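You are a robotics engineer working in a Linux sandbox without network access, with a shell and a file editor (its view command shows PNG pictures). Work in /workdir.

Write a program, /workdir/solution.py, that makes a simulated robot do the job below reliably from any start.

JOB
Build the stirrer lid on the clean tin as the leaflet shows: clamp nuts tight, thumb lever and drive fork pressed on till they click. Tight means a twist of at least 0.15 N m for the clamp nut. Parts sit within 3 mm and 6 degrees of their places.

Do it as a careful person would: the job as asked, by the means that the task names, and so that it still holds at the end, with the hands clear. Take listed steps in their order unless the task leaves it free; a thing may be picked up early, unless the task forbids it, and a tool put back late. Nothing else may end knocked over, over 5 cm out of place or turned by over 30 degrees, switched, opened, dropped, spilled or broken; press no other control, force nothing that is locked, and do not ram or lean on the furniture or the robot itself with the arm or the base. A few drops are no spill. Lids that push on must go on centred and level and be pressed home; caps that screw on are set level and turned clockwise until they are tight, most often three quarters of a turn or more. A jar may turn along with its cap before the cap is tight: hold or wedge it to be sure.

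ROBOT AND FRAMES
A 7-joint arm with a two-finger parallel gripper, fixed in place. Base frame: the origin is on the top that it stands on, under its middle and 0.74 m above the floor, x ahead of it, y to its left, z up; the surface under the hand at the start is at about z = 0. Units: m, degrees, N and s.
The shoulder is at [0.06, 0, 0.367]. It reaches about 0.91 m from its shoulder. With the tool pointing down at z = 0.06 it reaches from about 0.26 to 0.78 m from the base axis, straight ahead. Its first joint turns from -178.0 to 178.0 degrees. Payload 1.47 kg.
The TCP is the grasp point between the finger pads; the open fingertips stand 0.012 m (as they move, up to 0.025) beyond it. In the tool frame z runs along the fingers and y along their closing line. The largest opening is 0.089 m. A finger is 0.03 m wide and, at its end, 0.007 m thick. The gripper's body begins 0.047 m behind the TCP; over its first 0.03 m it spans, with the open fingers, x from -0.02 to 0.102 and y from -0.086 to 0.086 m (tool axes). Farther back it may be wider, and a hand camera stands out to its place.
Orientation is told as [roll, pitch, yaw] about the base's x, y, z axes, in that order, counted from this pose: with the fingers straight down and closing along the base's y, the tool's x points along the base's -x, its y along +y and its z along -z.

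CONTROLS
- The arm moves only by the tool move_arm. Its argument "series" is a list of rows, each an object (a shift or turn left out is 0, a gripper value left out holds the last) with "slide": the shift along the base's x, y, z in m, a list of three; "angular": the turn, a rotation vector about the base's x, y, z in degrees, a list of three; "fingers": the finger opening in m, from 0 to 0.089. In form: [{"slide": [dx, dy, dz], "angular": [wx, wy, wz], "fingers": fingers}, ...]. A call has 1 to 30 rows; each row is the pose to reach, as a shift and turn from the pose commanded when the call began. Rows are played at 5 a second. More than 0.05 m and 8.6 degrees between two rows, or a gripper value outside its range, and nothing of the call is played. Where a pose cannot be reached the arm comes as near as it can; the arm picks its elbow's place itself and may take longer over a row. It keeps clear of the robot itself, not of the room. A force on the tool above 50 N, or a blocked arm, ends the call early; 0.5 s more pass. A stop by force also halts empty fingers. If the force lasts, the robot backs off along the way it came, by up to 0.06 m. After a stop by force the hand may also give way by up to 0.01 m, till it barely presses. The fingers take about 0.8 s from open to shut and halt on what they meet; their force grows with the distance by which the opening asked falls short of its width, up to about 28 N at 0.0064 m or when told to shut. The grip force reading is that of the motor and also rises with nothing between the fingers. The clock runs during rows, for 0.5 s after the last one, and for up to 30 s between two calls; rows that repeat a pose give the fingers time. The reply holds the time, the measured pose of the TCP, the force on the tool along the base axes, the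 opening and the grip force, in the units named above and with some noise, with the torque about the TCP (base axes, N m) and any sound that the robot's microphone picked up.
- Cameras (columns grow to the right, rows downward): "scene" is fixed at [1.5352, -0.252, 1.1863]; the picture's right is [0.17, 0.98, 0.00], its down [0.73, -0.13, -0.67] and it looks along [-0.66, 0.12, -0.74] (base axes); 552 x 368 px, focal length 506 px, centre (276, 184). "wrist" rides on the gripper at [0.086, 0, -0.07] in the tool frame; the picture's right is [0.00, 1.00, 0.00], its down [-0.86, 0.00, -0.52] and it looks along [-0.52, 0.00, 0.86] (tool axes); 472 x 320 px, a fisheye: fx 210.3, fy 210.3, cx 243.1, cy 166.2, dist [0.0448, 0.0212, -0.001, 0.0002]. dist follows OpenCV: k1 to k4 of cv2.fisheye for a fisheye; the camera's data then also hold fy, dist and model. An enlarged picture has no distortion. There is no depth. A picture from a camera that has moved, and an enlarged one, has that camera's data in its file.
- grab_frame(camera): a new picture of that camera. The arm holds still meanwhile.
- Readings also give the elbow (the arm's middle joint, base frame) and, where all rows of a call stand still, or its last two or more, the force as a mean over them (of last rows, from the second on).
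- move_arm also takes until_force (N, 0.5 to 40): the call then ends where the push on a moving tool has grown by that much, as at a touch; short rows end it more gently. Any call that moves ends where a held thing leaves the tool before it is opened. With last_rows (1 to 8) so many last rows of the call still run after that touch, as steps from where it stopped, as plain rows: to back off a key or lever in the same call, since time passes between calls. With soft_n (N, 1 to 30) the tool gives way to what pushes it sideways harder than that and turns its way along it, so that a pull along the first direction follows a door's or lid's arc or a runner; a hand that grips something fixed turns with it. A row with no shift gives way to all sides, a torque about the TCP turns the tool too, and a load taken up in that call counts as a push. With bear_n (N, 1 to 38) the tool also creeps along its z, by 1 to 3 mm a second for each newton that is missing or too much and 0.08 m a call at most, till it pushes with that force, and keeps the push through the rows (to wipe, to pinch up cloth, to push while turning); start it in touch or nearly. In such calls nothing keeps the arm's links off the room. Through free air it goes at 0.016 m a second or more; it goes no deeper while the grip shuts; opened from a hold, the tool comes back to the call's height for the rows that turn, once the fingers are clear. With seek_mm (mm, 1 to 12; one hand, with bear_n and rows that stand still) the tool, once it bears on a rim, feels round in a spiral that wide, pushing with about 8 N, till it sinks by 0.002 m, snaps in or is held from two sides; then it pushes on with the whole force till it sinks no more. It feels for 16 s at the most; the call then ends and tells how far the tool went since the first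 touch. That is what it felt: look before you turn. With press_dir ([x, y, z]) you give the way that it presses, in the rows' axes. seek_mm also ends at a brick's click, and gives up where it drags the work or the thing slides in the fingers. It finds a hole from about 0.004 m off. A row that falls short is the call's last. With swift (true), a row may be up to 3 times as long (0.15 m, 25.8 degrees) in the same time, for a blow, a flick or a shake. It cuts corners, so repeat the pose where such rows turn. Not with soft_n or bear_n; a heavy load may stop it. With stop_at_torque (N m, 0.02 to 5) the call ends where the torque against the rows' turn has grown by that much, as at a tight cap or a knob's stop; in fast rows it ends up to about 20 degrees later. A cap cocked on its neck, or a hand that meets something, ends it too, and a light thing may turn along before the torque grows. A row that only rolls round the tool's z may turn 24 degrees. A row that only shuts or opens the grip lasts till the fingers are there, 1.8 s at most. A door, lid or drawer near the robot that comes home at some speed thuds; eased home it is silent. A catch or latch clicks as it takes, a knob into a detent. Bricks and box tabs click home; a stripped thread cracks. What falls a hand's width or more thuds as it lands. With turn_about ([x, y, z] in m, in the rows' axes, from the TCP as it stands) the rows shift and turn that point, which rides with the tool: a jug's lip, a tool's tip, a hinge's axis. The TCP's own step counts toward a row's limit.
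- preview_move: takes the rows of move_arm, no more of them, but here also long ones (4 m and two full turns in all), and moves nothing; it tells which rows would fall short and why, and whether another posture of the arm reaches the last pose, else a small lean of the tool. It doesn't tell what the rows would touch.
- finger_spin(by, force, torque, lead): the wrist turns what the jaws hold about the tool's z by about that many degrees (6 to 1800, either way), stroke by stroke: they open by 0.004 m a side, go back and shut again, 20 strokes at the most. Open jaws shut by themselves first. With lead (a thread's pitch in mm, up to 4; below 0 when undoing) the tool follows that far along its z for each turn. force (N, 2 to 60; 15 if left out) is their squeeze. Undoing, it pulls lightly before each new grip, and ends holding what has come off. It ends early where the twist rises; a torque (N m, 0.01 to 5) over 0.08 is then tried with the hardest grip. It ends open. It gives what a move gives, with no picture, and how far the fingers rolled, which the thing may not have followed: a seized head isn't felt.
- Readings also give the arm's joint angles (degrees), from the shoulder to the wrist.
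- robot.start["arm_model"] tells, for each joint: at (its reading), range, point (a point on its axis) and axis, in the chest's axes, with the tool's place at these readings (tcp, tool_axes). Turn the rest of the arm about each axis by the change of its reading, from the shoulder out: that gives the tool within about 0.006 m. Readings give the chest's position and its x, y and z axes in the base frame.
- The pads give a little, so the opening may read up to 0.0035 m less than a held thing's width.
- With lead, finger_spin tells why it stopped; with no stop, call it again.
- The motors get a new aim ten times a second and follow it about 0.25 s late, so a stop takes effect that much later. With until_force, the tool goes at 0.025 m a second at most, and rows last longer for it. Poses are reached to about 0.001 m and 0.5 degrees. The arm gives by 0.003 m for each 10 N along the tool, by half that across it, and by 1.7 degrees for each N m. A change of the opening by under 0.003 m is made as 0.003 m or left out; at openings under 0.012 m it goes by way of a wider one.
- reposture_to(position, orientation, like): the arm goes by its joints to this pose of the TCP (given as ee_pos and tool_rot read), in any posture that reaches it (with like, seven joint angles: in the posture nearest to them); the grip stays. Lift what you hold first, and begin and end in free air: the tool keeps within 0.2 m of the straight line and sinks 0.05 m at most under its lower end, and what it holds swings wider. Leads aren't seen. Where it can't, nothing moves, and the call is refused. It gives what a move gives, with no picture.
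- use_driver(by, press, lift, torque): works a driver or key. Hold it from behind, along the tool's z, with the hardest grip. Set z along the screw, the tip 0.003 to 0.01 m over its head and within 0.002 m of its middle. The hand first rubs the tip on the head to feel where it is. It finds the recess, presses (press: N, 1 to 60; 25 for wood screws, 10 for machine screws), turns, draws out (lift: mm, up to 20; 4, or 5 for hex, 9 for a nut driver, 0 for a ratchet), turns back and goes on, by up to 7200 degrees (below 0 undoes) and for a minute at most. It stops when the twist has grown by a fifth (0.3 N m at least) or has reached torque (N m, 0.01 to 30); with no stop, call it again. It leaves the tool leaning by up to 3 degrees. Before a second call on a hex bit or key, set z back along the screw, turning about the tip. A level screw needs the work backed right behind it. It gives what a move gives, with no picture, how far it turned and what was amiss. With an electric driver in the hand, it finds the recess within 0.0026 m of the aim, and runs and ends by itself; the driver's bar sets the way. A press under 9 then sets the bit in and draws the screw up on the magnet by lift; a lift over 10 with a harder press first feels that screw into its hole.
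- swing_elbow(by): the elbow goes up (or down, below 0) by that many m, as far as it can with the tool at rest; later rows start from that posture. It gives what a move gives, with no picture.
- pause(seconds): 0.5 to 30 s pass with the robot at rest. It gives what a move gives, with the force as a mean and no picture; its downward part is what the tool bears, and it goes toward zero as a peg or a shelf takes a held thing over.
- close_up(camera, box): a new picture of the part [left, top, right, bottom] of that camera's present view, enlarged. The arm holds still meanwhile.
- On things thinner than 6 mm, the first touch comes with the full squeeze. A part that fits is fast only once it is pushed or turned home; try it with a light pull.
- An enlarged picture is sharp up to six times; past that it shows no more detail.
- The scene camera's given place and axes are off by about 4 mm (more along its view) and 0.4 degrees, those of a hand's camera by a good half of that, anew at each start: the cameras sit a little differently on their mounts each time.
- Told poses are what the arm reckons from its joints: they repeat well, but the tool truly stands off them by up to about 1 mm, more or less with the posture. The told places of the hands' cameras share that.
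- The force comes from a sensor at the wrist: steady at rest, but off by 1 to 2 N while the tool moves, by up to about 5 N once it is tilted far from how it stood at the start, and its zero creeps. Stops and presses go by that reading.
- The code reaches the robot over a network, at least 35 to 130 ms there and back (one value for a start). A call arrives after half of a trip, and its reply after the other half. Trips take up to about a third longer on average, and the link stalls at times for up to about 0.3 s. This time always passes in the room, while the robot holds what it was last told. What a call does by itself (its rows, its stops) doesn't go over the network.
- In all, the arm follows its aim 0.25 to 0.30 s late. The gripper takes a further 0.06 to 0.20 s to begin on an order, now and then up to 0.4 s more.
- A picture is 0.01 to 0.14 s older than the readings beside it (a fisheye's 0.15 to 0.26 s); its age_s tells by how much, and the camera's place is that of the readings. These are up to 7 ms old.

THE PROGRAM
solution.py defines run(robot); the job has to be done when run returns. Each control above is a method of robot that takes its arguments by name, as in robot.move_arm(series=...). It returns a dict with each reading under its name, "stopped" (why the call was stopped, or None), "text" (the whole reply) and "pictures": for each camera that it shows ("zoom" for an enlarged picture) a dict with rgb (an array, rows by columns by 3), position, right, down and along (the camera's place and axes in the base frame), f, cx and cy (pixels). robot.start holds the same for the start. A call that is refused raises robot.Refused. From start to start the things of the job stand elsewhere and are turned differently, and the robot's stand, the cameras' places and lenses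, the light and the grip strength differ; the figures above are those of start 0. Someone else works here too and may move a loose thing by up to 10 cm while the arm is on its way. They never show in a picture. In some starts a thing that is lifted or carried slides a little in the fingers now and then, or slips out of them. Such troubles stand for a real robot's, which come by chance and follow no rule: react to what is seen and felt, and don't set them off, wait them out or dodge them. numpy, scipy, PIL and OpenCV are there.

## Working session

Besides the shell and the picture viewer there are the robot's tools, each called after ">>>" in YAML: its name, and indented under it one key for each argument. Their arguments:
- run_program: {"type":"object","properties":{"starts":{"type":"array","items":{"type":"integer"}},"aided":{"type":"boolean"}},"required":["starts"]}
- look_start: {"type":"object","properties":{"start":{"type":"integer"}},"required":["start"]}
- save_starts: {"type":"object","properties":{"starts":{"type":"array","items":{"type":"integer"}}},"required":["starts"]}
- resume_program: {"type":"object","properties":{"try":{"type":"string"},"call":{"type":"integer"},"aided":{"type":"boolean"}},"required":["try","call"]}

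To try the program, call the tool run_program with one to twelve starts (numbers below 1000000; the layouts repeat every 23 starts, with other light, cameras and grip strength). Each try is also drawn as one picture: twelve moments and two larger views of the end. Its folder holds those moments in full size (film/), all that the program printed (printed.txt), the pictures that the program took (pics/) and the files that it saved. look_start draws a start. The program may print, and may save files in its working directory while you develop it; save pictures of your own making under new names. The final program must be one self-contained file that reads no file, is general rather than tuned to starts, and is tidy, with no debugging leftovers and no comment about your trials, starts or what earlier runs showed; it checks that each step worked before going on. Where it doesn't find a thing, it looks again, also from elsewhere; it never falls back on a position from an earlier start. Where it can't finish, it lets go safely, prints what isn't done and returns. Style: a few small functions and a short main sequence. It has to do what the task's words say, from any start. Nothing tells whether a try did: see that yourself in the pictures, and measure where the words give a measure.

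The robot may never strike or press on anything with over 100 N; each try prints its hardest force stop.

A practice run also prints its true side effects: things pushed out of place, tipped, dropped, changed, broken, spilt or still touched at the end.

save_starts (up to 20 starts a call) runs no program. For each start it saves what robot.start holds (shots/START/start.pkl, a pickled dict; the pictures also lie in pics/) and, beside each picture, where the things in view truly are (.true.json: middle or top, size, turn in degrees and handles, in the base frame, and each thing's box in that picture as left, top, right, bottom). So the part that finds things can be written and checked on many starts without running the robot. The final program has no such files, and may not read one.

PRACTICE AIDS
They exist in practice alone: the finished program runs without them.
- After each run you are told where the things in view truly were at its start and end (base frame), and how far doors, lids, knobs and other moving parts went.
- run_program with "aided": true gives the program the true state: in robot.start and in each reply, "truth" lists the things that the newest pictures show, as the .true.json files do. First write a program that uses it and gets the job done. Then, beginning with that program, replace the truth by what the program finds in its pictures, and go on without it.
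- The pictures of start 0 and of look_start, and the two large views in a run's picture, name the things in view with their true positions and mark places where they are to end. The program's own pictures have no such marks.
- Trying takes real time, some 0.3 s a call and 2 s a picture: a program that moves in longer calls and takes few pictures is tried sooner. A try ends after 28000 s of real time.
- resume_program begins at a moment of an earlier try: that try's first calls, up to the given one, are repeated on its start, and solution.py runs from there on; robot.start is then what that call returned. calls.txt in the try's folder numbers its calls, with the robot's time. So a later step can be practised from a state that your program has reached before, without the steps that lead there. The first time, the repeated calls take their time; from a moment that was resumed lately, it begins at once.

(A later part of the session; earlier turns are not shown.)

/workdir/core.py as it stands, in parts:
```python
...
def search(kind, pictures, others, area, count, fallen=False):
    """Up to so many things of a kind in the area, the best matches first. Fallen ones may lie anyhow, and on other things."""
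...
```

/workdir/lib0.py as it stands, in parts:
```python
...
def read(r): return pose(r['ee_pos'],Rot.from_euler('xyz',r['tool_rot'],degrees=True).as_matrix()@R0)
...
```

View /workdir/tmp/a.png

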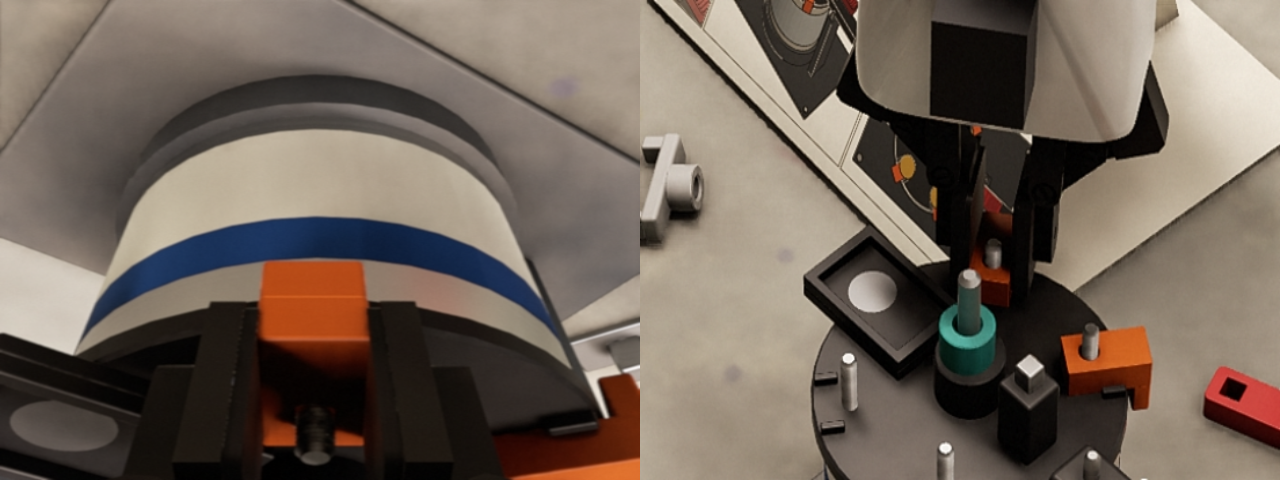

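```bash
cd /workdir && cat > tmp/aft.py <<'E'
import glob,re,collections,numpy as np
R=collections.defaultdict(list)
for d in sorted(glob.glob('runs/02[3-9]_start*')+glob.glob('runs/03*_start*')):
    try: L=open(d+'/log.txt').read().splitlines();D=open(d+'/detail.txt').read()
    except: continue
    pos=lambda l:np.array(eval(re.search(r'ee_pos=(\[.*?\])',l)[1]));tt=lambda l:float(re.search(r' t=([\d.]+)',l)[1])
    for i,l in enumerate(L[:-3]):
        if 'seek_mm' in l:
            why=(re.search(r'STOP (.*)',l) or [0,'none'])[1][17:60]
            j=i+1
            if 'rows=1 ' in L[j]: j+=1
            if 'move_arm' not in L[j] or 'seek' in L[j]: continue
            n=L[j].split()[0];m=re.search(rf'\[{n}\]   line  left(\[.*?\])',D)
            R[why].append((d[5:8]+d[14:],n,round(tt(l)-tt(L[i-1])),np.round(pos(l)-pos(L[i-1]),1).tolist(),np.round(pos(L[j])-pos(l),1).tolist()[:2],m and m[1]))
for k,v in R.items():
    print(repr(k),len(v),'lateral after',np.round(np.percentile([np.hypot(*x[4]) for x in v],[50,90,100]),1))
    for x in sorted(v,key=lambda x:-np.hypot(*x[4]))[:14]: print('   ',*x)
E
python3 tmp/aft.py
```

```text
'' 44 lateral after [1.9 4.7 7.2]
    0234 1004 17 [-0.9, 1.9, -1.3] [-3.7, 6.2] [-3.7, 6.2, -5.1]
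    03126 1114 18 [1.2, -1.2, -7.5] [0.3, -6.2] [0.3, -6.2, -1.7]
    03125 359 17 [-2.4, 2.6, 0.1] [-0.3, 6.0] [-0.3, 6.0, -3.3]
    02529 705 18 [-0.9, 3.6, -0.1] [0.6, 5.3] [0.6, 5.3, -2.1]
    0235 1558 17 [-3.2, -0.3, -1.9] [-4.4, 1.9] [-4.4, 1.9, -6.5]
    02511 984 18 [2.8, 4.4, -4.2] [0.1, 4.6] [0.1, 4.6, -3.6]
    03130 440 17 [-3.1, 3.3, -3.3] [-4.0, 0.2] [-4.0, 0.2, -3.8]
    0233 807 17 [0.5, 1.3, -0.5] [-2.3, -2.7] [-2.3, -2.7, -3.6]
    02527 1550 17 [-2.9, 0.8, -3.4] [-3.3, -0.8] [-3.3, -0.8, -5.5]
    0251 1065 17 [-0.5, 2.8, -1.9] [-0.2, 3.3] [-0.2, 3.3, -3.1]
    02510 1005 17 [-1.1, 2.8, -1.0] [-0.5, 3.1] [-0.5, 3.1, -3.4]
    0234 627 17 [-1.6, 1.2, -3.4] [-2.5, 1.4] [-2.5, 1.4, -4.5]
    0233 335 17 [2.2, 2.4, 0.0] [2.8, 0.6] [2.8, 0.6, -0.9]
    0234 426 17 [-1.8, 1.7, -1.5] [-2.3, -1.6] [-2.3, -1.6, -3.5]
' it sank and bears again, or is held from t' 86 lateral after [0.4 0.7 1.3]
    02625 376 8 [0.2, -1.5, 0.0] [-0.4, -1.2] [-0.4, -1.2, -0.4]
    02523 6207 7 [-0.6, 1.7, -8.6] [0.9, 0.5] [0.9, 0.5, -0.5]
    0235 1206 12 [4.7, -2.4, -4.8] [0.9, 0.3] [0.9, 0.3, -0.1]
    0267 984 7 [1.5, 1.1, -3.5] [0.8, -0.3] [0.8, -0.3, -0.1]
    02523 6283 6 [-0.8, 0.1, -8.4] [-0.2, 0.8] [-0.2, 0.8, 0.7]
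    02626 1002 9 [3.6, -2.2, -5.6] [0.8, -0.2] [0.8, -0.2, 0.6]
    03131 1166 10 [3.1, -0.8, -4.9] [0.7, 0.4] [0.7, 0.4, -0.8]
    0235 1464 6 [-3.4, 1.3, -9.1] [0.2, 0.7] [0.2, 0.7, -0.9]
    0267 1301 8 [-1.5, -3.4, -0.5] [0.7, -0.2] [0.7, -0.2, 0.4]
    02625 1257 3 [-0.4, 0.5, -7.6] [0.6, 0.4] [0.6, 0.4, -0.1]
    0233 1103 8 [0.0, -2.6, -7.3] [0.5, -0.5] [0.5, -0.5, -0.4]
    0230 1072 4 [-1.1, 1.1, -7.7] [0.7, -0.1] [0.7, -0.1, -0.3]
    02523 5924 3 [0.1, 0.2, -5.1] [0.6, 0.3] [0.6, 0.3, 0.0]
    02529 430 8 [-2.2, -0.9, -0.2] [0.5, 0.4] [0.5, 0.4, -0.4]
' the force on the tool passed its limit at ' 2 lateral after [2.8 4.4 4.8]
    03131 343 3 [5.5, -3.6, 15.0] [-4.6, 1.4] [-4.6, 1.4, -5.4]
    0233 162 1 [1.1, -1.9, -2.9] [0.7, -0.2] None
' the arm was blocked (hand on something out' 2 lateral after [1.9 2.4 2.6]
    02523 6036 4 [5.5, 8.1, -7.8] [2.0, 1.6] None
    02523 6034 12 [-0.7, 6.7, -4.8] [1.1, 0.6] None
```

```bash
cd /workdir && ls && wc -l src/*.py && cat src/d_arm.py
```

```text
__pycache__
build.py
core.py
detail.txt
dev.py
dev_runs
devlib.py
ed.py
ev.py
final.py
lg.py
lib0.py
log.txt
m1.py
m2.py
meas.py
mont.py
pics
py
replay.py
runs
sh.py
shots
solution.py
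src
start0
t_close.py
t_fall.py
t_flip.py
t_over.py
t_plan.py
t_rand.py
t_ribs.py
tcal.py
tcal2.py
tmp
  153 src/a_geom.py
  146 src/b_models.py
  251 src/c_vision.py
  185 src/d_arm.py
  226 src/e_plan.py
  216 src/f_bench.py
  469 src/g_job.py
 1646 total


# ---------------------------------------------------------------- the arm

DOWN = turned(Y, 180)  # the tool when tool_rot reads zero


class Kinematics:
    def __init__(self, start):
        model, chest = start["arm_model"], np.array(start["chest position"]) * 1000
        self.zero = np.radians(model["at"])
        self.low, self.high = np.radians(model["range"]).T
        self.points, self.axes = np.array(model["point"]) * 1000 + chest, unit(np.array(model["axis"]))
        self.tool = pose(np.array(model["tcp"]) * 1000 + chest)
        self.tool[:3, :3] = np.transpose(model["tool_axes"])
        self.shoulder = self.points[0]

    def forward(self, joints):
        """For rows of joint angles (radians): the tool's poses, and the joints' places and axes."""
        R, shift, points, axes = np.eye(3), np.zeros((len(joints), 3)), [], []
        for point, axis, angle in zip(self.points, self.axes, (joints - self.zero).T[..., None, None]):
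            points.append(R @ point + shift)
            axes.append(R @ axis + 0 * shift)
            K = np.cross(np.eye(3), axis)
            R = R @ (np.eye(3) + np.sin(angle) * K + (1 - np.cos(angle)) * (K @ K))
            shift = points[-1] - R @ point
        T = np.tile(np.eye(4), (len(joints), 1, 1))
        T[:, :3, :3], T[:, :3, 3] = R, shift
        return T @ self.tool, np.stack(points, 1), np.stack(axes, 1)

    def solve(self, poses, joints, rounds):
        """Damped least squares from the given joints; tells also which poses were reached with room to spare."""
        ease = np.array([1, 1, 0.25, 1, 1, 1, 3])
        for _ in range(rounds):
            T, points, axes = self.forward(joints)
            error = np.hstack([poses[:, :3, 3] - T[:, :3, 3], 5 * turn_of(poses @ inv(T))])
            J = ease * np.concatenate([np.cross(axes, T[:, None, :3, 3] - points), 286 * axes], 2).transpose(0, 2, 1)
            Jt = J.transpose(0, 2, 1)
            step = ease * (Jt @ np.linalg.solve(J @ Jt + 300 * np.eye(6), error[..., None]))[..., 0]
            joints = joints + step / np.maximum(1, np.abs(step[:, :6]).max(1, keepdims=True) / 0.4)
            joints[:, 3] = np.maximum(joints[:, 3], np.radians(ELBOW_LIMIT))
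        joints[:, 6] = (joints[:, 6] + np.pi) % (2 * np.pi) - np.pi
        spare = np.radians([10, 5, 10, 3, 10, 8, 8])
        inside = (joints > self.low + spare) & (joints < self.high - spare)
        return joints, (norm(error, axis=1) < 1) & inside.all(1) & (joints[:, 5] < np.radians(140))

    def postures(self, poses):
        """An elbow-up posture for each pose, and whether it reaches."""
        poses = np.reshape(poses, (-1, 4, 4))
        joints, found = np.zeros((len(poses), 7)), np.zeros(len(poses), bool)
        for wrist in (70, -50):
            todo = np.flatnonzero(~found)
            if len(todo):
                seed = np.tile(np.radians([0, 20, 0, 100, 0, wrist, 0.0]), (len(todo), 1))
                away = poses[todo, :3, 3] - 200 * poses[todo, :3, 2] - self.shoulder
                seed[:, 0] = np.arctan2(away[:, 1], away[:, 0])
                slip = inv(self.forward(seed)[0]) @ poses[todo]
                seed[:, 6] = np.arctan2(slip[:, 1, 0] - slip[:, 0, 1], slip[:, 0, 0] + slip[:, 1, 1])
                joints[todo], found[todo] = self.solve(poses[todo], seed, 25)
                found[todo] &= np.abs(joints[todo, 4]) < np.radians(110)
        return joints, found

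    def postures_over(self, joints):
        """Postures in which the tool stands higher than in this one, as it is turned or more upright."""
        tool = self.forward(joints[None])[0][0]
        place, lean = tool[:3, 3], np.cross(tool[:3, 2], -Z)
        tilt, inward = np.degrees(np.arctan2(norm(lean), -tool[2, 2])), unit((self.shoulder - place) * (1, 1, 0))
        poses = [pose(place + pull * inward + lift * Z, turn * unit(lean)) @ pose(-place) @ tool
                 for turn in np.linspace(0, tilt, 1 + round(tilt / 28)) for lift in (50, 130, 210, 300, 420) for pull in (0, 90, -90, 180)]
        joints, found = self.postures(poses)
        return joints[found & (np.abs(joints[:, 5]) > STRAIGHT)]


def span(a, b):
    """How far two postures lie apart."""
    return np.abs(np.subtract(a, b) * (2, 2, 2, 2, 2, 2, 1)).max()


ELBOW_LIMIT = 27  # the elbow is kept bent by this much, short of the stretched arm
STRAIGHT = 0.25  # a wrist that is bent by less (in radians) whirls round on a straight way
CAMERA = pose((86, 0, -70), (0, -31.16, 0)) @ turned(Z, 90)  # the nominal hand camera in the tool frame


def between(a, b, share):
    """The pose that lies this share of the straight way from a to b."""
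    T = pose(turn=share * turn_of(b @ inv(a))) @ a
    T[:3, 3] = a[:3, 3] + share * (b[:3, 3] - a[:3, 3])
    return T


class Arm:
    """The robot's controls in mm and poses, with the last readings."""

    def __init__(self, robot):
        self.robot, self.model = robot, Kinematics(robot.start)
        self.lens = robot.start["pictures"]["wrist"]
        self.camera, self.clicks = Camera(), 0
        self.note(robot.start)
        self.aim = self.pose  # the pose that is commanded

    def note(self, reply):
        self.reply, self.opening = reply, reply["width"] * 1000
        self.pose = pose(np.array(reply["ee_pos"]) * 1000)
        self.pose[:3, :3] = Rotation.from_euler("xyz", reply["tool_rot"], degrees=True).as_matrix() @ DOWN[:3, :3]
        self.joints = np.radians(reply["joint angles"])
        self.force = np.array(reply.get("mean force", reply["ft_force"]))
        self.clicks += any(sound in str(reply.get("heard")) for sound in ("snap", "click"))
        return reply

    def line(self, goal, step=30.0, **options):
        """A straight move in rows of so many mm; tells why it stopped early, or None."""
        length = norm(goal[:3, 3] - self.aim[:3, 3])
        count = int(np.ceil(max(length / step, norm(turn_of(goal @ inv(self.aim))) / 7, 1)))
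        way = [between(self.aim, goal, k / count) for k in range(1, count + 1)] + [goal] * 2
        for part in np.array_split(way, 1 + len(way) // 31):
            rows = [{"slide": list((T[:3, 3] - self.aim[:3, 3]) / 1000), "angular": list(turn_of(T @ inv(self.aim)))} for T in part]
            stopped = self.note(self.robot.move_arm(series=rows, **options))["stopped"]
            self.aim = self.pose if stopped else part[-1]
            if stopped:
                return stopped
        if length > 2 and norm(self.force) < 3 and norm((self.pose - goal)[:3, 3]) > 0.7:
            self.aim = self.pose
        return None

    def swing(self, joints):
        """A move by the joints; tells why it stopped early, or None."""
        goal = self.model.forward(joints[None])[0][0]
        angles = Rotation.from_matrix((goal @ DOWN)[:3, :3]).as_euler("xyz", degrees=True)
        reply = self.robot.reposture_to(position=list(goal[:3, 3] / 1000), orientation=list(angles), like=list(np.degrees(joints)))
        stopped = self.note(reply)["stopped"]
        self.aim = self.pose if stopped else goal
        return stopped

    def roll(self, angle, drop=0.0, step=22.0, **options):
        """Turns the upright tool clockwise while it sinks by so many mm; tells why it stopped early, or None."""
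        count, place = int(np.ceil(abs(angle) / step)), self.aim[:3, 3]
        rows = [{"slide": [0, 0, -share * drop / 1000], "angular": [0, 0, -share * angle]}
                for share in [*np.arange(1, count + 1) / count, 1, 1]]
        stopped = self.note(self.robot.move_arm(series=rows, **options))["stopped"]
        self.aim = self.pose if stopped else pose(place - drop * Z, -angle * Z) @ pose(-place) @ self.aim
        return stopped

    def feel(self):
        """Lets the held thing feel round for the hole below it; tells what blocked the arm, or None."""
        stopped = self.note(self.robot.move_arm(series=[{}, {}], bear_n=6, seek_mm=4, press_dir=[0, 0, -1]))["stopped"]
        self.aim = self.pose
        return stopped if stopped and "blocked" in stopped else None

    def grip(self, opening):
        self.note(self.robot.move_arm(series=[{"fingers": min(opening, 89) / 1000}]))

    def wait(self, seconds=0.5):
        self.note(self.robot.pause(seconds=seconds))

    def fisheye(self, x, y):
        """The pixel of the hand camera for the direction (x, y, 1)."""
        radius = max(np.hypot(x, y), 1e-9)
        angle = np.arctan(radius)
        scale = angle * np.polyval([*self.lens["dist"][::-1], 1], angle ** 2) / radius
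        return self.lens["cx"] + self.lens["f"] * scale * x, self.lens["cy"] + self.lens["fy"] * scale * y

    def photo(self, low, high, focal):
        """One flat picture of the directions from low to high, put together from close-ups."""
        low, high = np.array(low, float), np.array(high, float)
        size = np.maximum(np.round((high - low) * focal).astype(int), 16)
        counts = np.ceil(size / 520).astype(int)
        span = (high - low) / counts
        rows, columns = self.lens["rgb"].shape[:2]
        image = np.full((size[1], size[0], 3), np.nan, np.float32)
        for tile in itertools.product(*map(range, counts)):
            (x, y), half = low + (np.array(tile) + 0.5) * span, 0.53 * span.max()
            (left, v0), (right, v1) = self.fisheye(x - half, y), self.fisheye(x + half, y)
            left, right = np.clip([left, right], (0, 20), (columns - 20, columns))
            row = np.clip((v0 + v1) / 2, 8, rows - 8)
            zoom = self.robot.close_up(camera="wrist", box=[left, row - 8, right, row + 8])["pictures"]["zoom"]
            shift = (low + 0.5 / focal) * zoom["f"] + (zoom["cx"] - 0.5, zoom["cy"] - 0.5)
            piece = cv2.warpAffine(np.log(zoom["rgb"] + np.float32(12)), np.c_[zoom["f"] / focal * np.eye(2), shift], size,
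                                   flags=cv2.INTER_LINEAR | cv2.WARP_INVERSE_MAP, borderValue=(np.nan,) * 3)
            shared = (piece - image)[np.isfinite(piece + image).all(2)]
            if len(shared):
                piece -= np.median(shared, 0)  # each close-up has its own exposure
            image = np.where(np.isnan(image), piece, image)
        told = pose(np.array(zoom["position"]) * 1000)
        told[:3, :3] = Rotation.from_matrix(np.transpose([zoom["right"], zoom["down"], zoom["along"]])).as_matrix()
        return Picture(image, told, self.camera, focal, -low * focal - 0.5, self.pose, self.opening)
```

```bash
cd /workdir && cat src/g_job.py
```

```text
# ---------------------------------------------------------------- handling

FIRM = 1.5, 1, 0.1, 0.5, 1, 0.7  # how far off a thing may sit in the hand: level along the pads, across them, and upward
SLID = 0.15, 1, 5, 0.5, 5, 0.7
ON_TIN = 1, 1, 0.3, 0.1, 0.1, 0.7
AROUND = 0 * X, X, Y, -X, -Y


def see_face(lever, picture):
    """The lever has the same outline upside down; only its ribs tell which face is turned to the camera."""
    facing = lever.pose[:3, 2] @ unit(picture.eye - lever.middle)
    line = carry(lever.pose, np.linspace((46, 0, 5.75), (68, 0, 5.75), 50) + 6 * np.sign(facing) * Z)
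    if abs(facing) > 0.3 and picture.shows(line, []).all():
        ribbed = np.abs(np.diff(picture.sample(picture.project(line)[None])[0, :, 0])).mean() > 0.1
        if ribbed != (facing > 0):
            lever.pose = lever.pose @ pose(Z * 11.5, OVERTURNED)


def see_closely(bench, thing, pictures, reach):
    """Measures where the thing lies; it may be a little way off from where it seemed, or end for end."""
    starts = [pose(thing.middle + 4 * way, Z * angle) @ pose(-thing.middle) @ thing.pose for way in AROUND for angle in (0, 180)]
    fit(thing, pictures, bench.things, reach)
    if (other := best_fit(thing, starts, pictures, bench.things, ON_TABLE)).score > thing.score + 0.04:
        say("OTHER", p6(inv(thing.pose) @ other.pose), round(other.score, 2))
        thing.pose, thing.score = other.pose, other.score
    if thing.score < SURE:
        bench.lose(thing, "is not where it was")
    if thing.kind.name == "lever":
        see_face(thing, pictures[0])


def close_on(bench, thing, move):
    """Looks at the thing from close by and shuts the fingers on it."""
    arm, planned, pictures, bench.grasp = bench.arm, Thing(thing.kind, thing.pose), [], move.grasp
    bench.travel(raised(thing.pose @ move.grasp, 45), move.width + 2 * GAP)
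    for height, reach in [(26, 5), (8, 2)]:
        pictures.append(bench.picture(thing.points, 10))
        see_closely(bench, thing, pictures, reach)
        if norm(thing.middle - planned.middle) > 4 or norm(turn_of(thing.pose @ inv(planned.pose))) > 60:
            raise Setback(f"the {thing.kind.name} lies otherwise than it seemed")
        bench.move(raised(thing.pose @ move.grasp, height), 10)
    if bench.move(thing.pose @ move.grasp, 2, touch=5):
        bench.lose(thing, "cannot be reached as it seemed")
    arm.grip(0)
    bench.width = move.width


def take(bench, thing, move):
    """Grips the thing and lifts it a little, and out from under the plate of the robot's stand."""
    arm = bench.arm
    close_on(bench, thing, move)
    if abs(arm.opening + 1 - move.width) > 3:
        arm.grip(move.width + 2 * GAP)
        bench.lose(thing, "was missed by the grip")
    bench.held, bench.hold = thing, inv(move.grasp)
    bench.check()
    see_hold(bench, bench.picture(thing.points, 10), carried=False)
    bench.move(raised(arm.aim, 25), 6)
    if Relief(bench.all("stand")).under(thing.points, 8).any():
        relief, shifts = Relief(bench.without(thing)), [gone * way for gone in (15, 30, 50, 80) for way in COMPASS]
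        bench.move(pose(max(shifts, key=lambda shift: relief.room(thing.points + shift, 10) > 0)) @ arm.aim, 6, touch=5)


def see_hold(bench, picture, carried=True):
    """Measures how the thing sits in the hand. A carried one may have slid down or swung."""
    thing, tool = bench.held, bench.arm.pose
    pinch = pose(carry(tool, Z * 18), Z * np.degrees(np.arctan2(-tool[0, 1], tool[1, 1])))
    slips = [pinch @ pose(-drop * Z, swing * Y) @ inv(pinch) @ thing.pose for drop in (0, -4, 4, 8, 13) for swing in (0, -8, 8)]
    fit(thing, [picture], bench.things, 3, FIRM, pinch)
    if carried and (slid := best_fit(thing, slips, [picture], bench.things, SLID, pinch)).score > max(thing.score + 0.045, SURE):
        say("SLID", p6(inv(pinch) @ slid.pose @ inv(thing.pose) @ pinch), round(slid.score, 2))
        thing.pose = slid.pose
    bench.hold = inv(tool) @ thing.pose


def release(bench, opening=None):
    bench.held = None
    bench.arm.grip(opening or bench.width + 2 * GAP - 1)
    bench.move(raised(bench.arm.aim, 30), 8)


def set_down(bench, end):
    """Leaves the held thing on the table, or lets it go over it."""
    thing = bench.held
    bench.travel(raised(end @ inv(bench.hold), 25))
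    see_hold(bench, bench.picture(thing.points, 10))
    bench.move(raised(end @ inv(bench.hold), 5), 10)
    bench.move(raised(end @ inv(bench.hold), -3), 0.7, touch=3)
    thing.pose = end
    release(bench)
    if thing.points[:, 2].min() > 1:
        bench.forget(thing)


def drag(bench, thing):
    """Pulls a thing out of a place where it cannot be gripped properly; it may turn on the way."""
    move = drag_move(bench.model, bench.table, bench.things, thing)
    if not move:
        bench.lose(thing, "cannot be gripped")
    close_on(bench, thing, move)
    bench.move(raised(move.end @ move.grasp, 1), 5, touch=8)
    thing.pose = bench.arm.pose @ inv(move.grasp)
    release(bench)
    bench.forget(thing)


def parking(bench, thing, relief):
    """The poses in which a thing can be left out of the way, and their costs."""
    ends, costs = stations(free_spots(bench.model, bench.table, relief, thing), relief, thing.kind.shape, thing.kind.rests)
    if not len(ends):
        raise Setback(f"there is no room for the {thing.kind.name}")
    return ends, costs


def put_away(bench):
    """Leaves the held thing on a free spot, rather not where the hand has just met trouble."""
    thing, relief = bench.held, Relief(bench.without(bench.held))
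    ends, costs = parking(bench, thing, relief)
    tools, widths = ends @ inv(bench.hold), np.full(len(ends), bench.width)
    costs = costs + rough_cost(bench.model, tools, widths) + 5 * (norm(ends[:, :3, 3] - thing.middle, axis=1) < 50)
    best = np.argsort(costs)[:100]
    costs = costs[best] + close_cost(bench.model, relief, tools[best], widths[best], {})
    set_down(bench, ends[best[costs.argmin()]])


# ---------------------------------------------------------------- the job

@dataclass
class Step:
    """A part goes to its place on the seat. Entry and stop are the heights over that place at which it begins to engage,
    and down to which it slides under a light push; the finish brings it home from there."""
    part: str
    seat: str
    place: np.ndarray
    entry: float
    stop: float = 0
    finish: object = None
    push: float = 4
    fastens: object = None  # the step of the part that this one holds down

    def goals(self, bench):
        """The poses that the part may have in the end."""
        fold = KINDS[self.part].fold
        return np.array([bench.all(self.seat)[0].pose @ self.place @ turned(Z, 360 * k / fold) for k in range(fold)])

    def goal(self, bench, like):
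        return min(self.goals(bench), key=lambda T: norm(T[:3, :3] - like[:3, :3]))

    def height(self, bench, thing):
        """How high the thing is over the place."""
        return thing.pose[2, 3] - self.goals(bench)[0, 2, 3]

    def skew(self, bench):
        """How far the mounted part is turned on its seat."""
        like = self.mounted(bench).pose
        return turn_of(inv(self.goal(bench, like)) @ like)[2]

    def mounted(self, bench):
        """The part that has been put there, if any."""
        place = self.goals(bench)[0, :2, 3]
        return next((thing for thing in bench.all(self.part) if not thing.loose and norm(thing.pose[:2, 3] - place) < 15), None)


def make_room(bench, step):
    """Moves away the loose things that the hand could hardly get at once this part is in its place."""
    placed = Thing(KINDS[step.part], step.goals(bench)[0])
    for thing in bench.things:
        if thing.loose and thing.kind.pinches and thing.kind is not placed.kind and Relief([placed]).under(thing.points, 68).any():
            later, grasps = Relief([*bench.things, placed]), grasps_of(thing.kind)
            chance = best_move(bench.model, (later, later), grasps, thing.pose, thing.pose[None], [0])
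            if not chance or chance.cost > 6:
                if move := best_move(bench.model, (Relief(bench.things), later), grasps, thing.pose, *parking(bench, thing, later)):
                    take(bench, thing, move)
                    set_down(bench, move.end)


def fetch(bench, step):
    """Gets a loose part into the hand so that it can go to its place; tells the pose it is to have there."""
    kind, goals = KINDS[step.part], step.goals(bench)
    poses, widths, costs = grasps_of(kind)
    costs = costs + sum(2.0 * (np.sum(poses[:, :3, :3] * T[:3, :3], (1, 2)) > 2.95) for T in bench.shunned)
    fitting = (poses[:, 2, 2] < -0.999) & (norm(poses[:, :2, 3], axis=1) < 0.5) | (step.part != "nut")
    for tries in range(9):
        while len(bench.all(step.part)) < kind.count:
            bench.find(kind)
        plans = [(next_move(bench.model, bench.table, bench.things, thing, goals, (poses, widths, costs), fitting, tries), thing)
                 for thing in bench.all(step.part) if thing.loose]
        move, thing = min(plans, key=lambda plan: plan[0].cost if plan[0] else np.inf)
        if not move:
            drag(bench, thing)
            continue
        take(bench, thing, move)
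        if np.abs(goals - move.end).sum((1, 2)).min() == 0:
            return move.end
        set_down(bench, move.end)
    raise Setback(f"the {step.part} does not come upright")


def line_up(bench, step, like):
    """Brings the held part just over its place by sight, with a first look from the side."""
    thing, seat, relief, pictures = bench.held, bench.all(step.seat)[0], Relief(bench.without(bench.held)), []

    def over(height, aside=0):
        return raised(step.goal(bench, like), step.entry + height) @ inv(bench.hold) @ pose(aside * Y)

    lift = 25 + max(8 - bench.room(relief, np.array([over(25, aside) for aside in (0, 12, 25)])).min(), 0)
    bench.travel(over(lift, 25))
    for height in (lift, 10, 3):
        wanted = carry(step.goal(bench, like), thing.kind.shape.points)
        around = seat.points[norm(seat.points - wanted.mean(0), axis=1) < 40]
        pictures.append(bench.picture(np.vstack([thing.points, wanted, around]), 8))
        fit(seat, pictures, bench.things, 2, ON_TIN)
        see_hold(bench, pictures[-1])
        if relief.room(carry(over(-step.entry + step.stop), PALM_SKIN), 2) < 0:
            raise Setback(f"the {step.part} has swung in the fingers")
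        bench.move(over(height), 10)


def lower(bench, step):
    """Lowers the held part by feel as far as a light push takes it."""
    arm, free = bench.arm, bench.arm.force[2]

    def way_left():
        return step.height(bench, bench.held) - step.stop

    for _ in range(3):
        bench.move(raised(arm.aim, -way_left() - 4), 1.2, touch=step.push)
        say("height", round(way_left(), 1))
        if (before := way_left()) < 1.2:
            return
        bench.check(arm.feel())
        say("felt", round(way_left(), 1), r1((inv(step.goal(bench, bench.held.pose)) @ bench.held.pose)[:2, 3]))
        if norm((bench.held.pose - step.goals(bench)[0])[:2, 3]) > 7:
            raise Setback(f"the {step.part} has slipped past its place")
        if way_left() < 2.5:
            return
        if way_left() > before - 1.5:
            break
    bench.move(raised(arm.aim, 2))
    if arm.force[2] > free - 1.2:
        raise Setback(f"the {step.part} does not go in")
    bench.move(raised(arm.aim, -2))  # it pulls at its seat, so it has caught


def see_lid(bench, pictures):
    """Measures anew where the lid sits in its play on the tin; what is mounted on it has gone along."""
    lid = bench.all("lid")[0]
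    seen = best_fit(lid, [pose(1.5 * way) @ lid.pose for way in AROUND], pictures, bench.things, ON_TIN)
    say("  lid", p6(inv(lid.pose) @ seen.pose), round(seen.score, 2))
    for thing in filter(None, [step.mounted(bench) for step in STEPS if step.seat == "lid"]):
        thing.pose = seen.pose @ inv(lid.pose) @ thing.pose
    lid.pose = seen.pose


def see_neighbours(bench, step, pictures):
    """Measures anew what may have moved in this step: the seal, and the clamp under a nut."""
    if step is not SEALING and SEALING.mounted(bench):
        fit(SEALING.mounted(bench), pictures, bench.things, 2, MOUNTED)
    if step.fastens:
        clamp, goal = step.fastens.mounted(bench), step.fastens.goals(bench)[0]
        seen = best_fit(clamp, [goal @ turned(Z, yaw) for yaw in (-5, 0, 5)], pictures, bench.things, (1, 1, 0.5, 0.5, 0.5, 8))
        clamp.pose = seen.pose if seen.score > SURE else clamp.pose
        say("SKEW", round(step.fastens.skew(bench), 1), round(seen.score, 2))


def look_at_build(bench, toward):
    """Pictures of all that is on the tin, from two sides that have a view of a point."""
    top = raised(bench.all("jig")[0].pose, 160)
    points = np.vstack([toward, carry(top, 65 * np.array([X, Y, -X, -Y, Z / 2]) - 20 * Z)])
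    return bench.two_pictures(points, (top[:3, 3] + toward[toward[:, 2].argmax()]) / 2, 175, 515)


def inspect(bench, step):
    """Looks at the mounted part, in doubt more than once; tells how high it stands over its place."""
    thing = step.mounted(bench)
    for _ in range(3):
        pictures = look_at_build(bench, thing.points)
        if step.seat == "lid":
            see_lid(bench, pictures)
        goal = step.goal(bench, thing.pose)
        seen = best_fit(thing, [thing.pose, *(raised(goal, h) for h in {0, 3, step.stop, step.entry})], pictures, bench.things, MOUNTED)
        shift, turn = (inv(goal) @ seen.pose)[:3, 3], turn_of(inv(goal) @ seen.pose) * (1, 1, thing.kind.fold != ROUND)
        say("INSPECT", step.part, r1(shift), r1(turn), round(seen.score, 2))
        if seen.score > SURE and norm(shift[:2]) < 2.7 and norm(turn) < 5.8 and shift[2] < step.stop + 3:
            thing.pose = goal @ pose(shift, turn * Z)
            watch(bench, pictures)
            see_neighbours(bench, step, pictures)
            return shift[2]
    if thing.fast:
        return step.height(bench, thing)
    if seen.score <= SURE:
        bench.lose(thing, "is not seen in its place")
    thing.pose, thing.loose = seen.pose, True
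    raise Setback(f"the {step.part} does not sit right")


def upright_tool(bench, frame, opening):
    """The easier of the two upright tool poses that have the fingertips at the frame and close along its y."""
    tools = np.array([frame @ pose(Z * fingertip(opening), Z * angle) @ DOWN for angle in (0, 180)])
    joints, reached = bench.model.postures(tools)
    return tools[np.argmin(np.abs(joints[:, 6]) + 9 * ~reached)]


def press(bench, step, top, opening=0, yaw=90, down_to=0):
    """Pushes straight down on the part's top with the fingertips, harder and harder, till it clicks or is that far down."""
    arm, thing = bench.arm, step.mounted(bench)
    home = upright_tool(bench, step.goals(bench)[0] @ pose(Z * top, Z * yaw), opening)
    bench.travel(raised(home, step.height(bench, thing) + 22), opening)
    free, clicks = arm.force, arm.clicks
    bench.move(raised(home, down_to - 3), 2, touch=4)
    while arm.clicks == clicks and (push := arm.force - free)[2] < 39:
        before = (arm.pose - home)[:3, 3]
        stopped = arm.line(pose((0.1 * push - 0.25 * before) * (1, 1, 0) - 2 * Z) @ arm.aim, 1)
        height = (arm.pose - home)[2, 3]
        say("push", r1((arm.pose - home)[:3, 3]), r1(arm.force - free))
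        if stopped or height < (down_to or -4) or (opening and before[2] - 0.4 < height < 1.2):
            break
    thing.pose = raised(step.goal(bench, thing.pose), max((arm.pose - home)[2, 3], 0))
    arm.line(raised(pose((arm.pose - home)[:3, 3]) @ home, 1), 1.5)
    if opening:
        arm.grip(opening + 6)
    bench.move(raised(arm.aim, 45))


def press_seal(bench, step):
    """Shut fingertips keep the seal level till the shaft is nearly through it; the rest goes astride the shaft."""
    if step.height(bench, step.mounted(bench)) > 26:
        press(bench, step, 14, down_to=25)
    press(bench, step, 14, opening=12.5, yaw=0)
    step.mounted(bench).fast = True


def click_on(bench, step, top):
    """Presses the part on unless it has clicked already; one that will not click is to be set on afresh."""
    thing = step.mounted(bench)
    for _ in range(2):
        if not bench.arm.clicks:
            press(bench, step, top)
    thing.fast, thing.loose = bench.arm.clicks > 0, bench.arm.clicks == 0
    if thing.loose:
        raise Setback(f"the {step.part} does not click")


def surround_nut(bench, step, twist):
    """Lowers the open fingers round the nut, with the last joint at this angle."""
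    tool = pose(np.r_[step.goals(bench)[0, :2, 3], step.mounted(bench).pose[2, 3] + 18.5 + FINGERTIP]) @ DOWN
    tool = tool @ turned(Z, twist - np.degrees(bench.model.postures(tool)[0][0, 6]))
    bench.travel(raised(tool, 20), 29)
    if bench.move(tool, 2, touch=5):
        raise Setback("the hand met the nut")


def square(bench, step):
    """Sets the clamp under the nut straight by a pinch at its outer end; a nut that is down is eased first."""
    if step.height(bench, step.mounted(bench)) < 2:
        surround_nut(bench, step, 90)
        bench.arm.grip(0)
        bench.arm.roll(-200, -0.5, step=10)
        release(bench, 29)
    tool = upright_tool(bench, step.fastens.goals(bench)[0] @ pose((28, 0, 4.5)), 16)
    bench.travel(raised(tool, 15), 27)
    if not bench.move(tool, 2, touch=5):
        bench.arm.grip(0)
    release(bench, 27)


def screw(bench, step):
    """Runs the nut down stroke by stroke on a straight clamp, and then tightens it in small steps."""
    arm, nut = bench.arm, step.mounted(bench)
    if abs(step.fastens.skew(bench)) > 1.5:
        square(bench, step)
    surround_nut(bench, step, -150)
    idle, twists = [], []
    while len(idle) < 13:
        idle.append(arm.reply["ft_torque"][2])
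        arm.grip(0)
        if arm.opening < 17:
            arm.grip(29)
            bench.lose(nut, "is not on its stud")
        if arm.roll(280, 0.8, stop_at_torque=0.1):
            break
        arm.grip(29)
        arm.roll(-280, step=23.5)
    while len(twists) < 9 and np.sum(np.array(twists) > 0.19) < 2:
        arm.roll(4, step=2)
        twists.append(arm.reply["ft_torque"][2] - np.mean(idle))
    say("twists", len(idle), r1(np.array(twists) * 100))
    release(bench, 29)
    if np.sort(twists)[-2:].mean() < 0.16:
        nut.fast, nut.loose = max(twists) >= 0.07, max(twists) < 0.07
        raise Setback("the nut is not tight")
    nut.pose = step.goal(bench, nut.pose)


MOUNTED = 2, 2, 3, 2, 2, 4
SEALING = Step("seal", "lid", pose(Z * 32.5), 38, 34, press_seal, push=8)
CLAMPING = [Step("clamp", "lid", T @ pose((44, 0, 14.8)), 22.2) for T in STUDS]
STEPS = [Step("paddle", "jig", pose(Z * 12), 120),
         Step("lid", "jig", pose(Z * 124.5), 70),
         SEALING,
         *CLAMPING,
         *[Step("nut", "lid", clamp.place @ pose(Z * 12), 10.2, 6, screw, fastens=clamp) for clamp in CLAMPING],
         Step("slide", "lid", pose((-45.6, 0, 20)), 4.5),
         Step("spring", "lid", pose((61.9, 0, 25.5)), 10),
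         Step("lever", "lid", pose((30, 0, 44)), 9, 1.5, partial(click_on, top=11.5)),
         Step("fork", "lid", pose(Z * 59.5), 11.5, 1.5, partial(click_on, top=18.9))]


def build(bench, step):
    """Does what is still to do of one step, and checks it."""
    if not step.mounted(bench):
        if step.part == "lid":
            make_room(bench, step)
        line_up(bench, step, fetch(bench, step))
        lower(bench, step)
        bench.held.loose, bench.held.fast = False, step.part == "nut" or bench.arm.clicks > 0
        release(bench)
    height, thing = inspect(bench, step), step.mounted(bench)
    if step.finish:
        step.finish(bench, step)
        height = inspect(bench, step)
    if height > 2.3:
        thing.loose = not thing.fast
        raise Setback(f"the {step.part} stands too high")
    if step.fastens and abs(step.fastens.skew(bench)) > 4.5:
        raise Setback("the clamp has turned under its nut")
    if (seal := SEALING.mounted(bench)) and SEALING.height(bench, seal) > 1.3 and step.part != "fork":
        press_seal(bench, SEALING)


def persist(bench, step):
    """Tries a step again after each setback, with another grasp if there is one."""
    bench.shunned, bench.arm.clicks = [], 0
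    for _ in range(12):
        try:
            if bench.held:
                put_away(bench)
            return build(bench, step)
        except Setback as setback:
            print(f"Trying again: {setback}.")
            say("SETBACK", setback)
            bench.shunned.append(bench.grasp)
    raise DeadEnd(f"the {step.part} does not come to its place")


def withdraw(bench):
    """Leaves what the hand may still hold on the table, and takes the hand away."""
    with suppress(Setback):
        if bench.held:
            put_away(bench)
    with suppress(Setback):
        if bench.held:
            bench.move(raised(bench.arm.aim, -bench.held.points[:, 2].min() - 3), 2, touch=3)
            release(bench)
        bench.travel(bench.lookout(*LOOKOUTS[0][:2], 28))


def run(robot):
    bench, left = Bench(robot), list(STEPS)
    try:
        bench.survey()
        while left:
            persist(bench, left[0])
            left.pop(0)
    except Exception as trouble:
        print(f"Giving up: {trouble}. Not done: {', '.join(step.part for step in left)}.")
    withdraw(bench)
```

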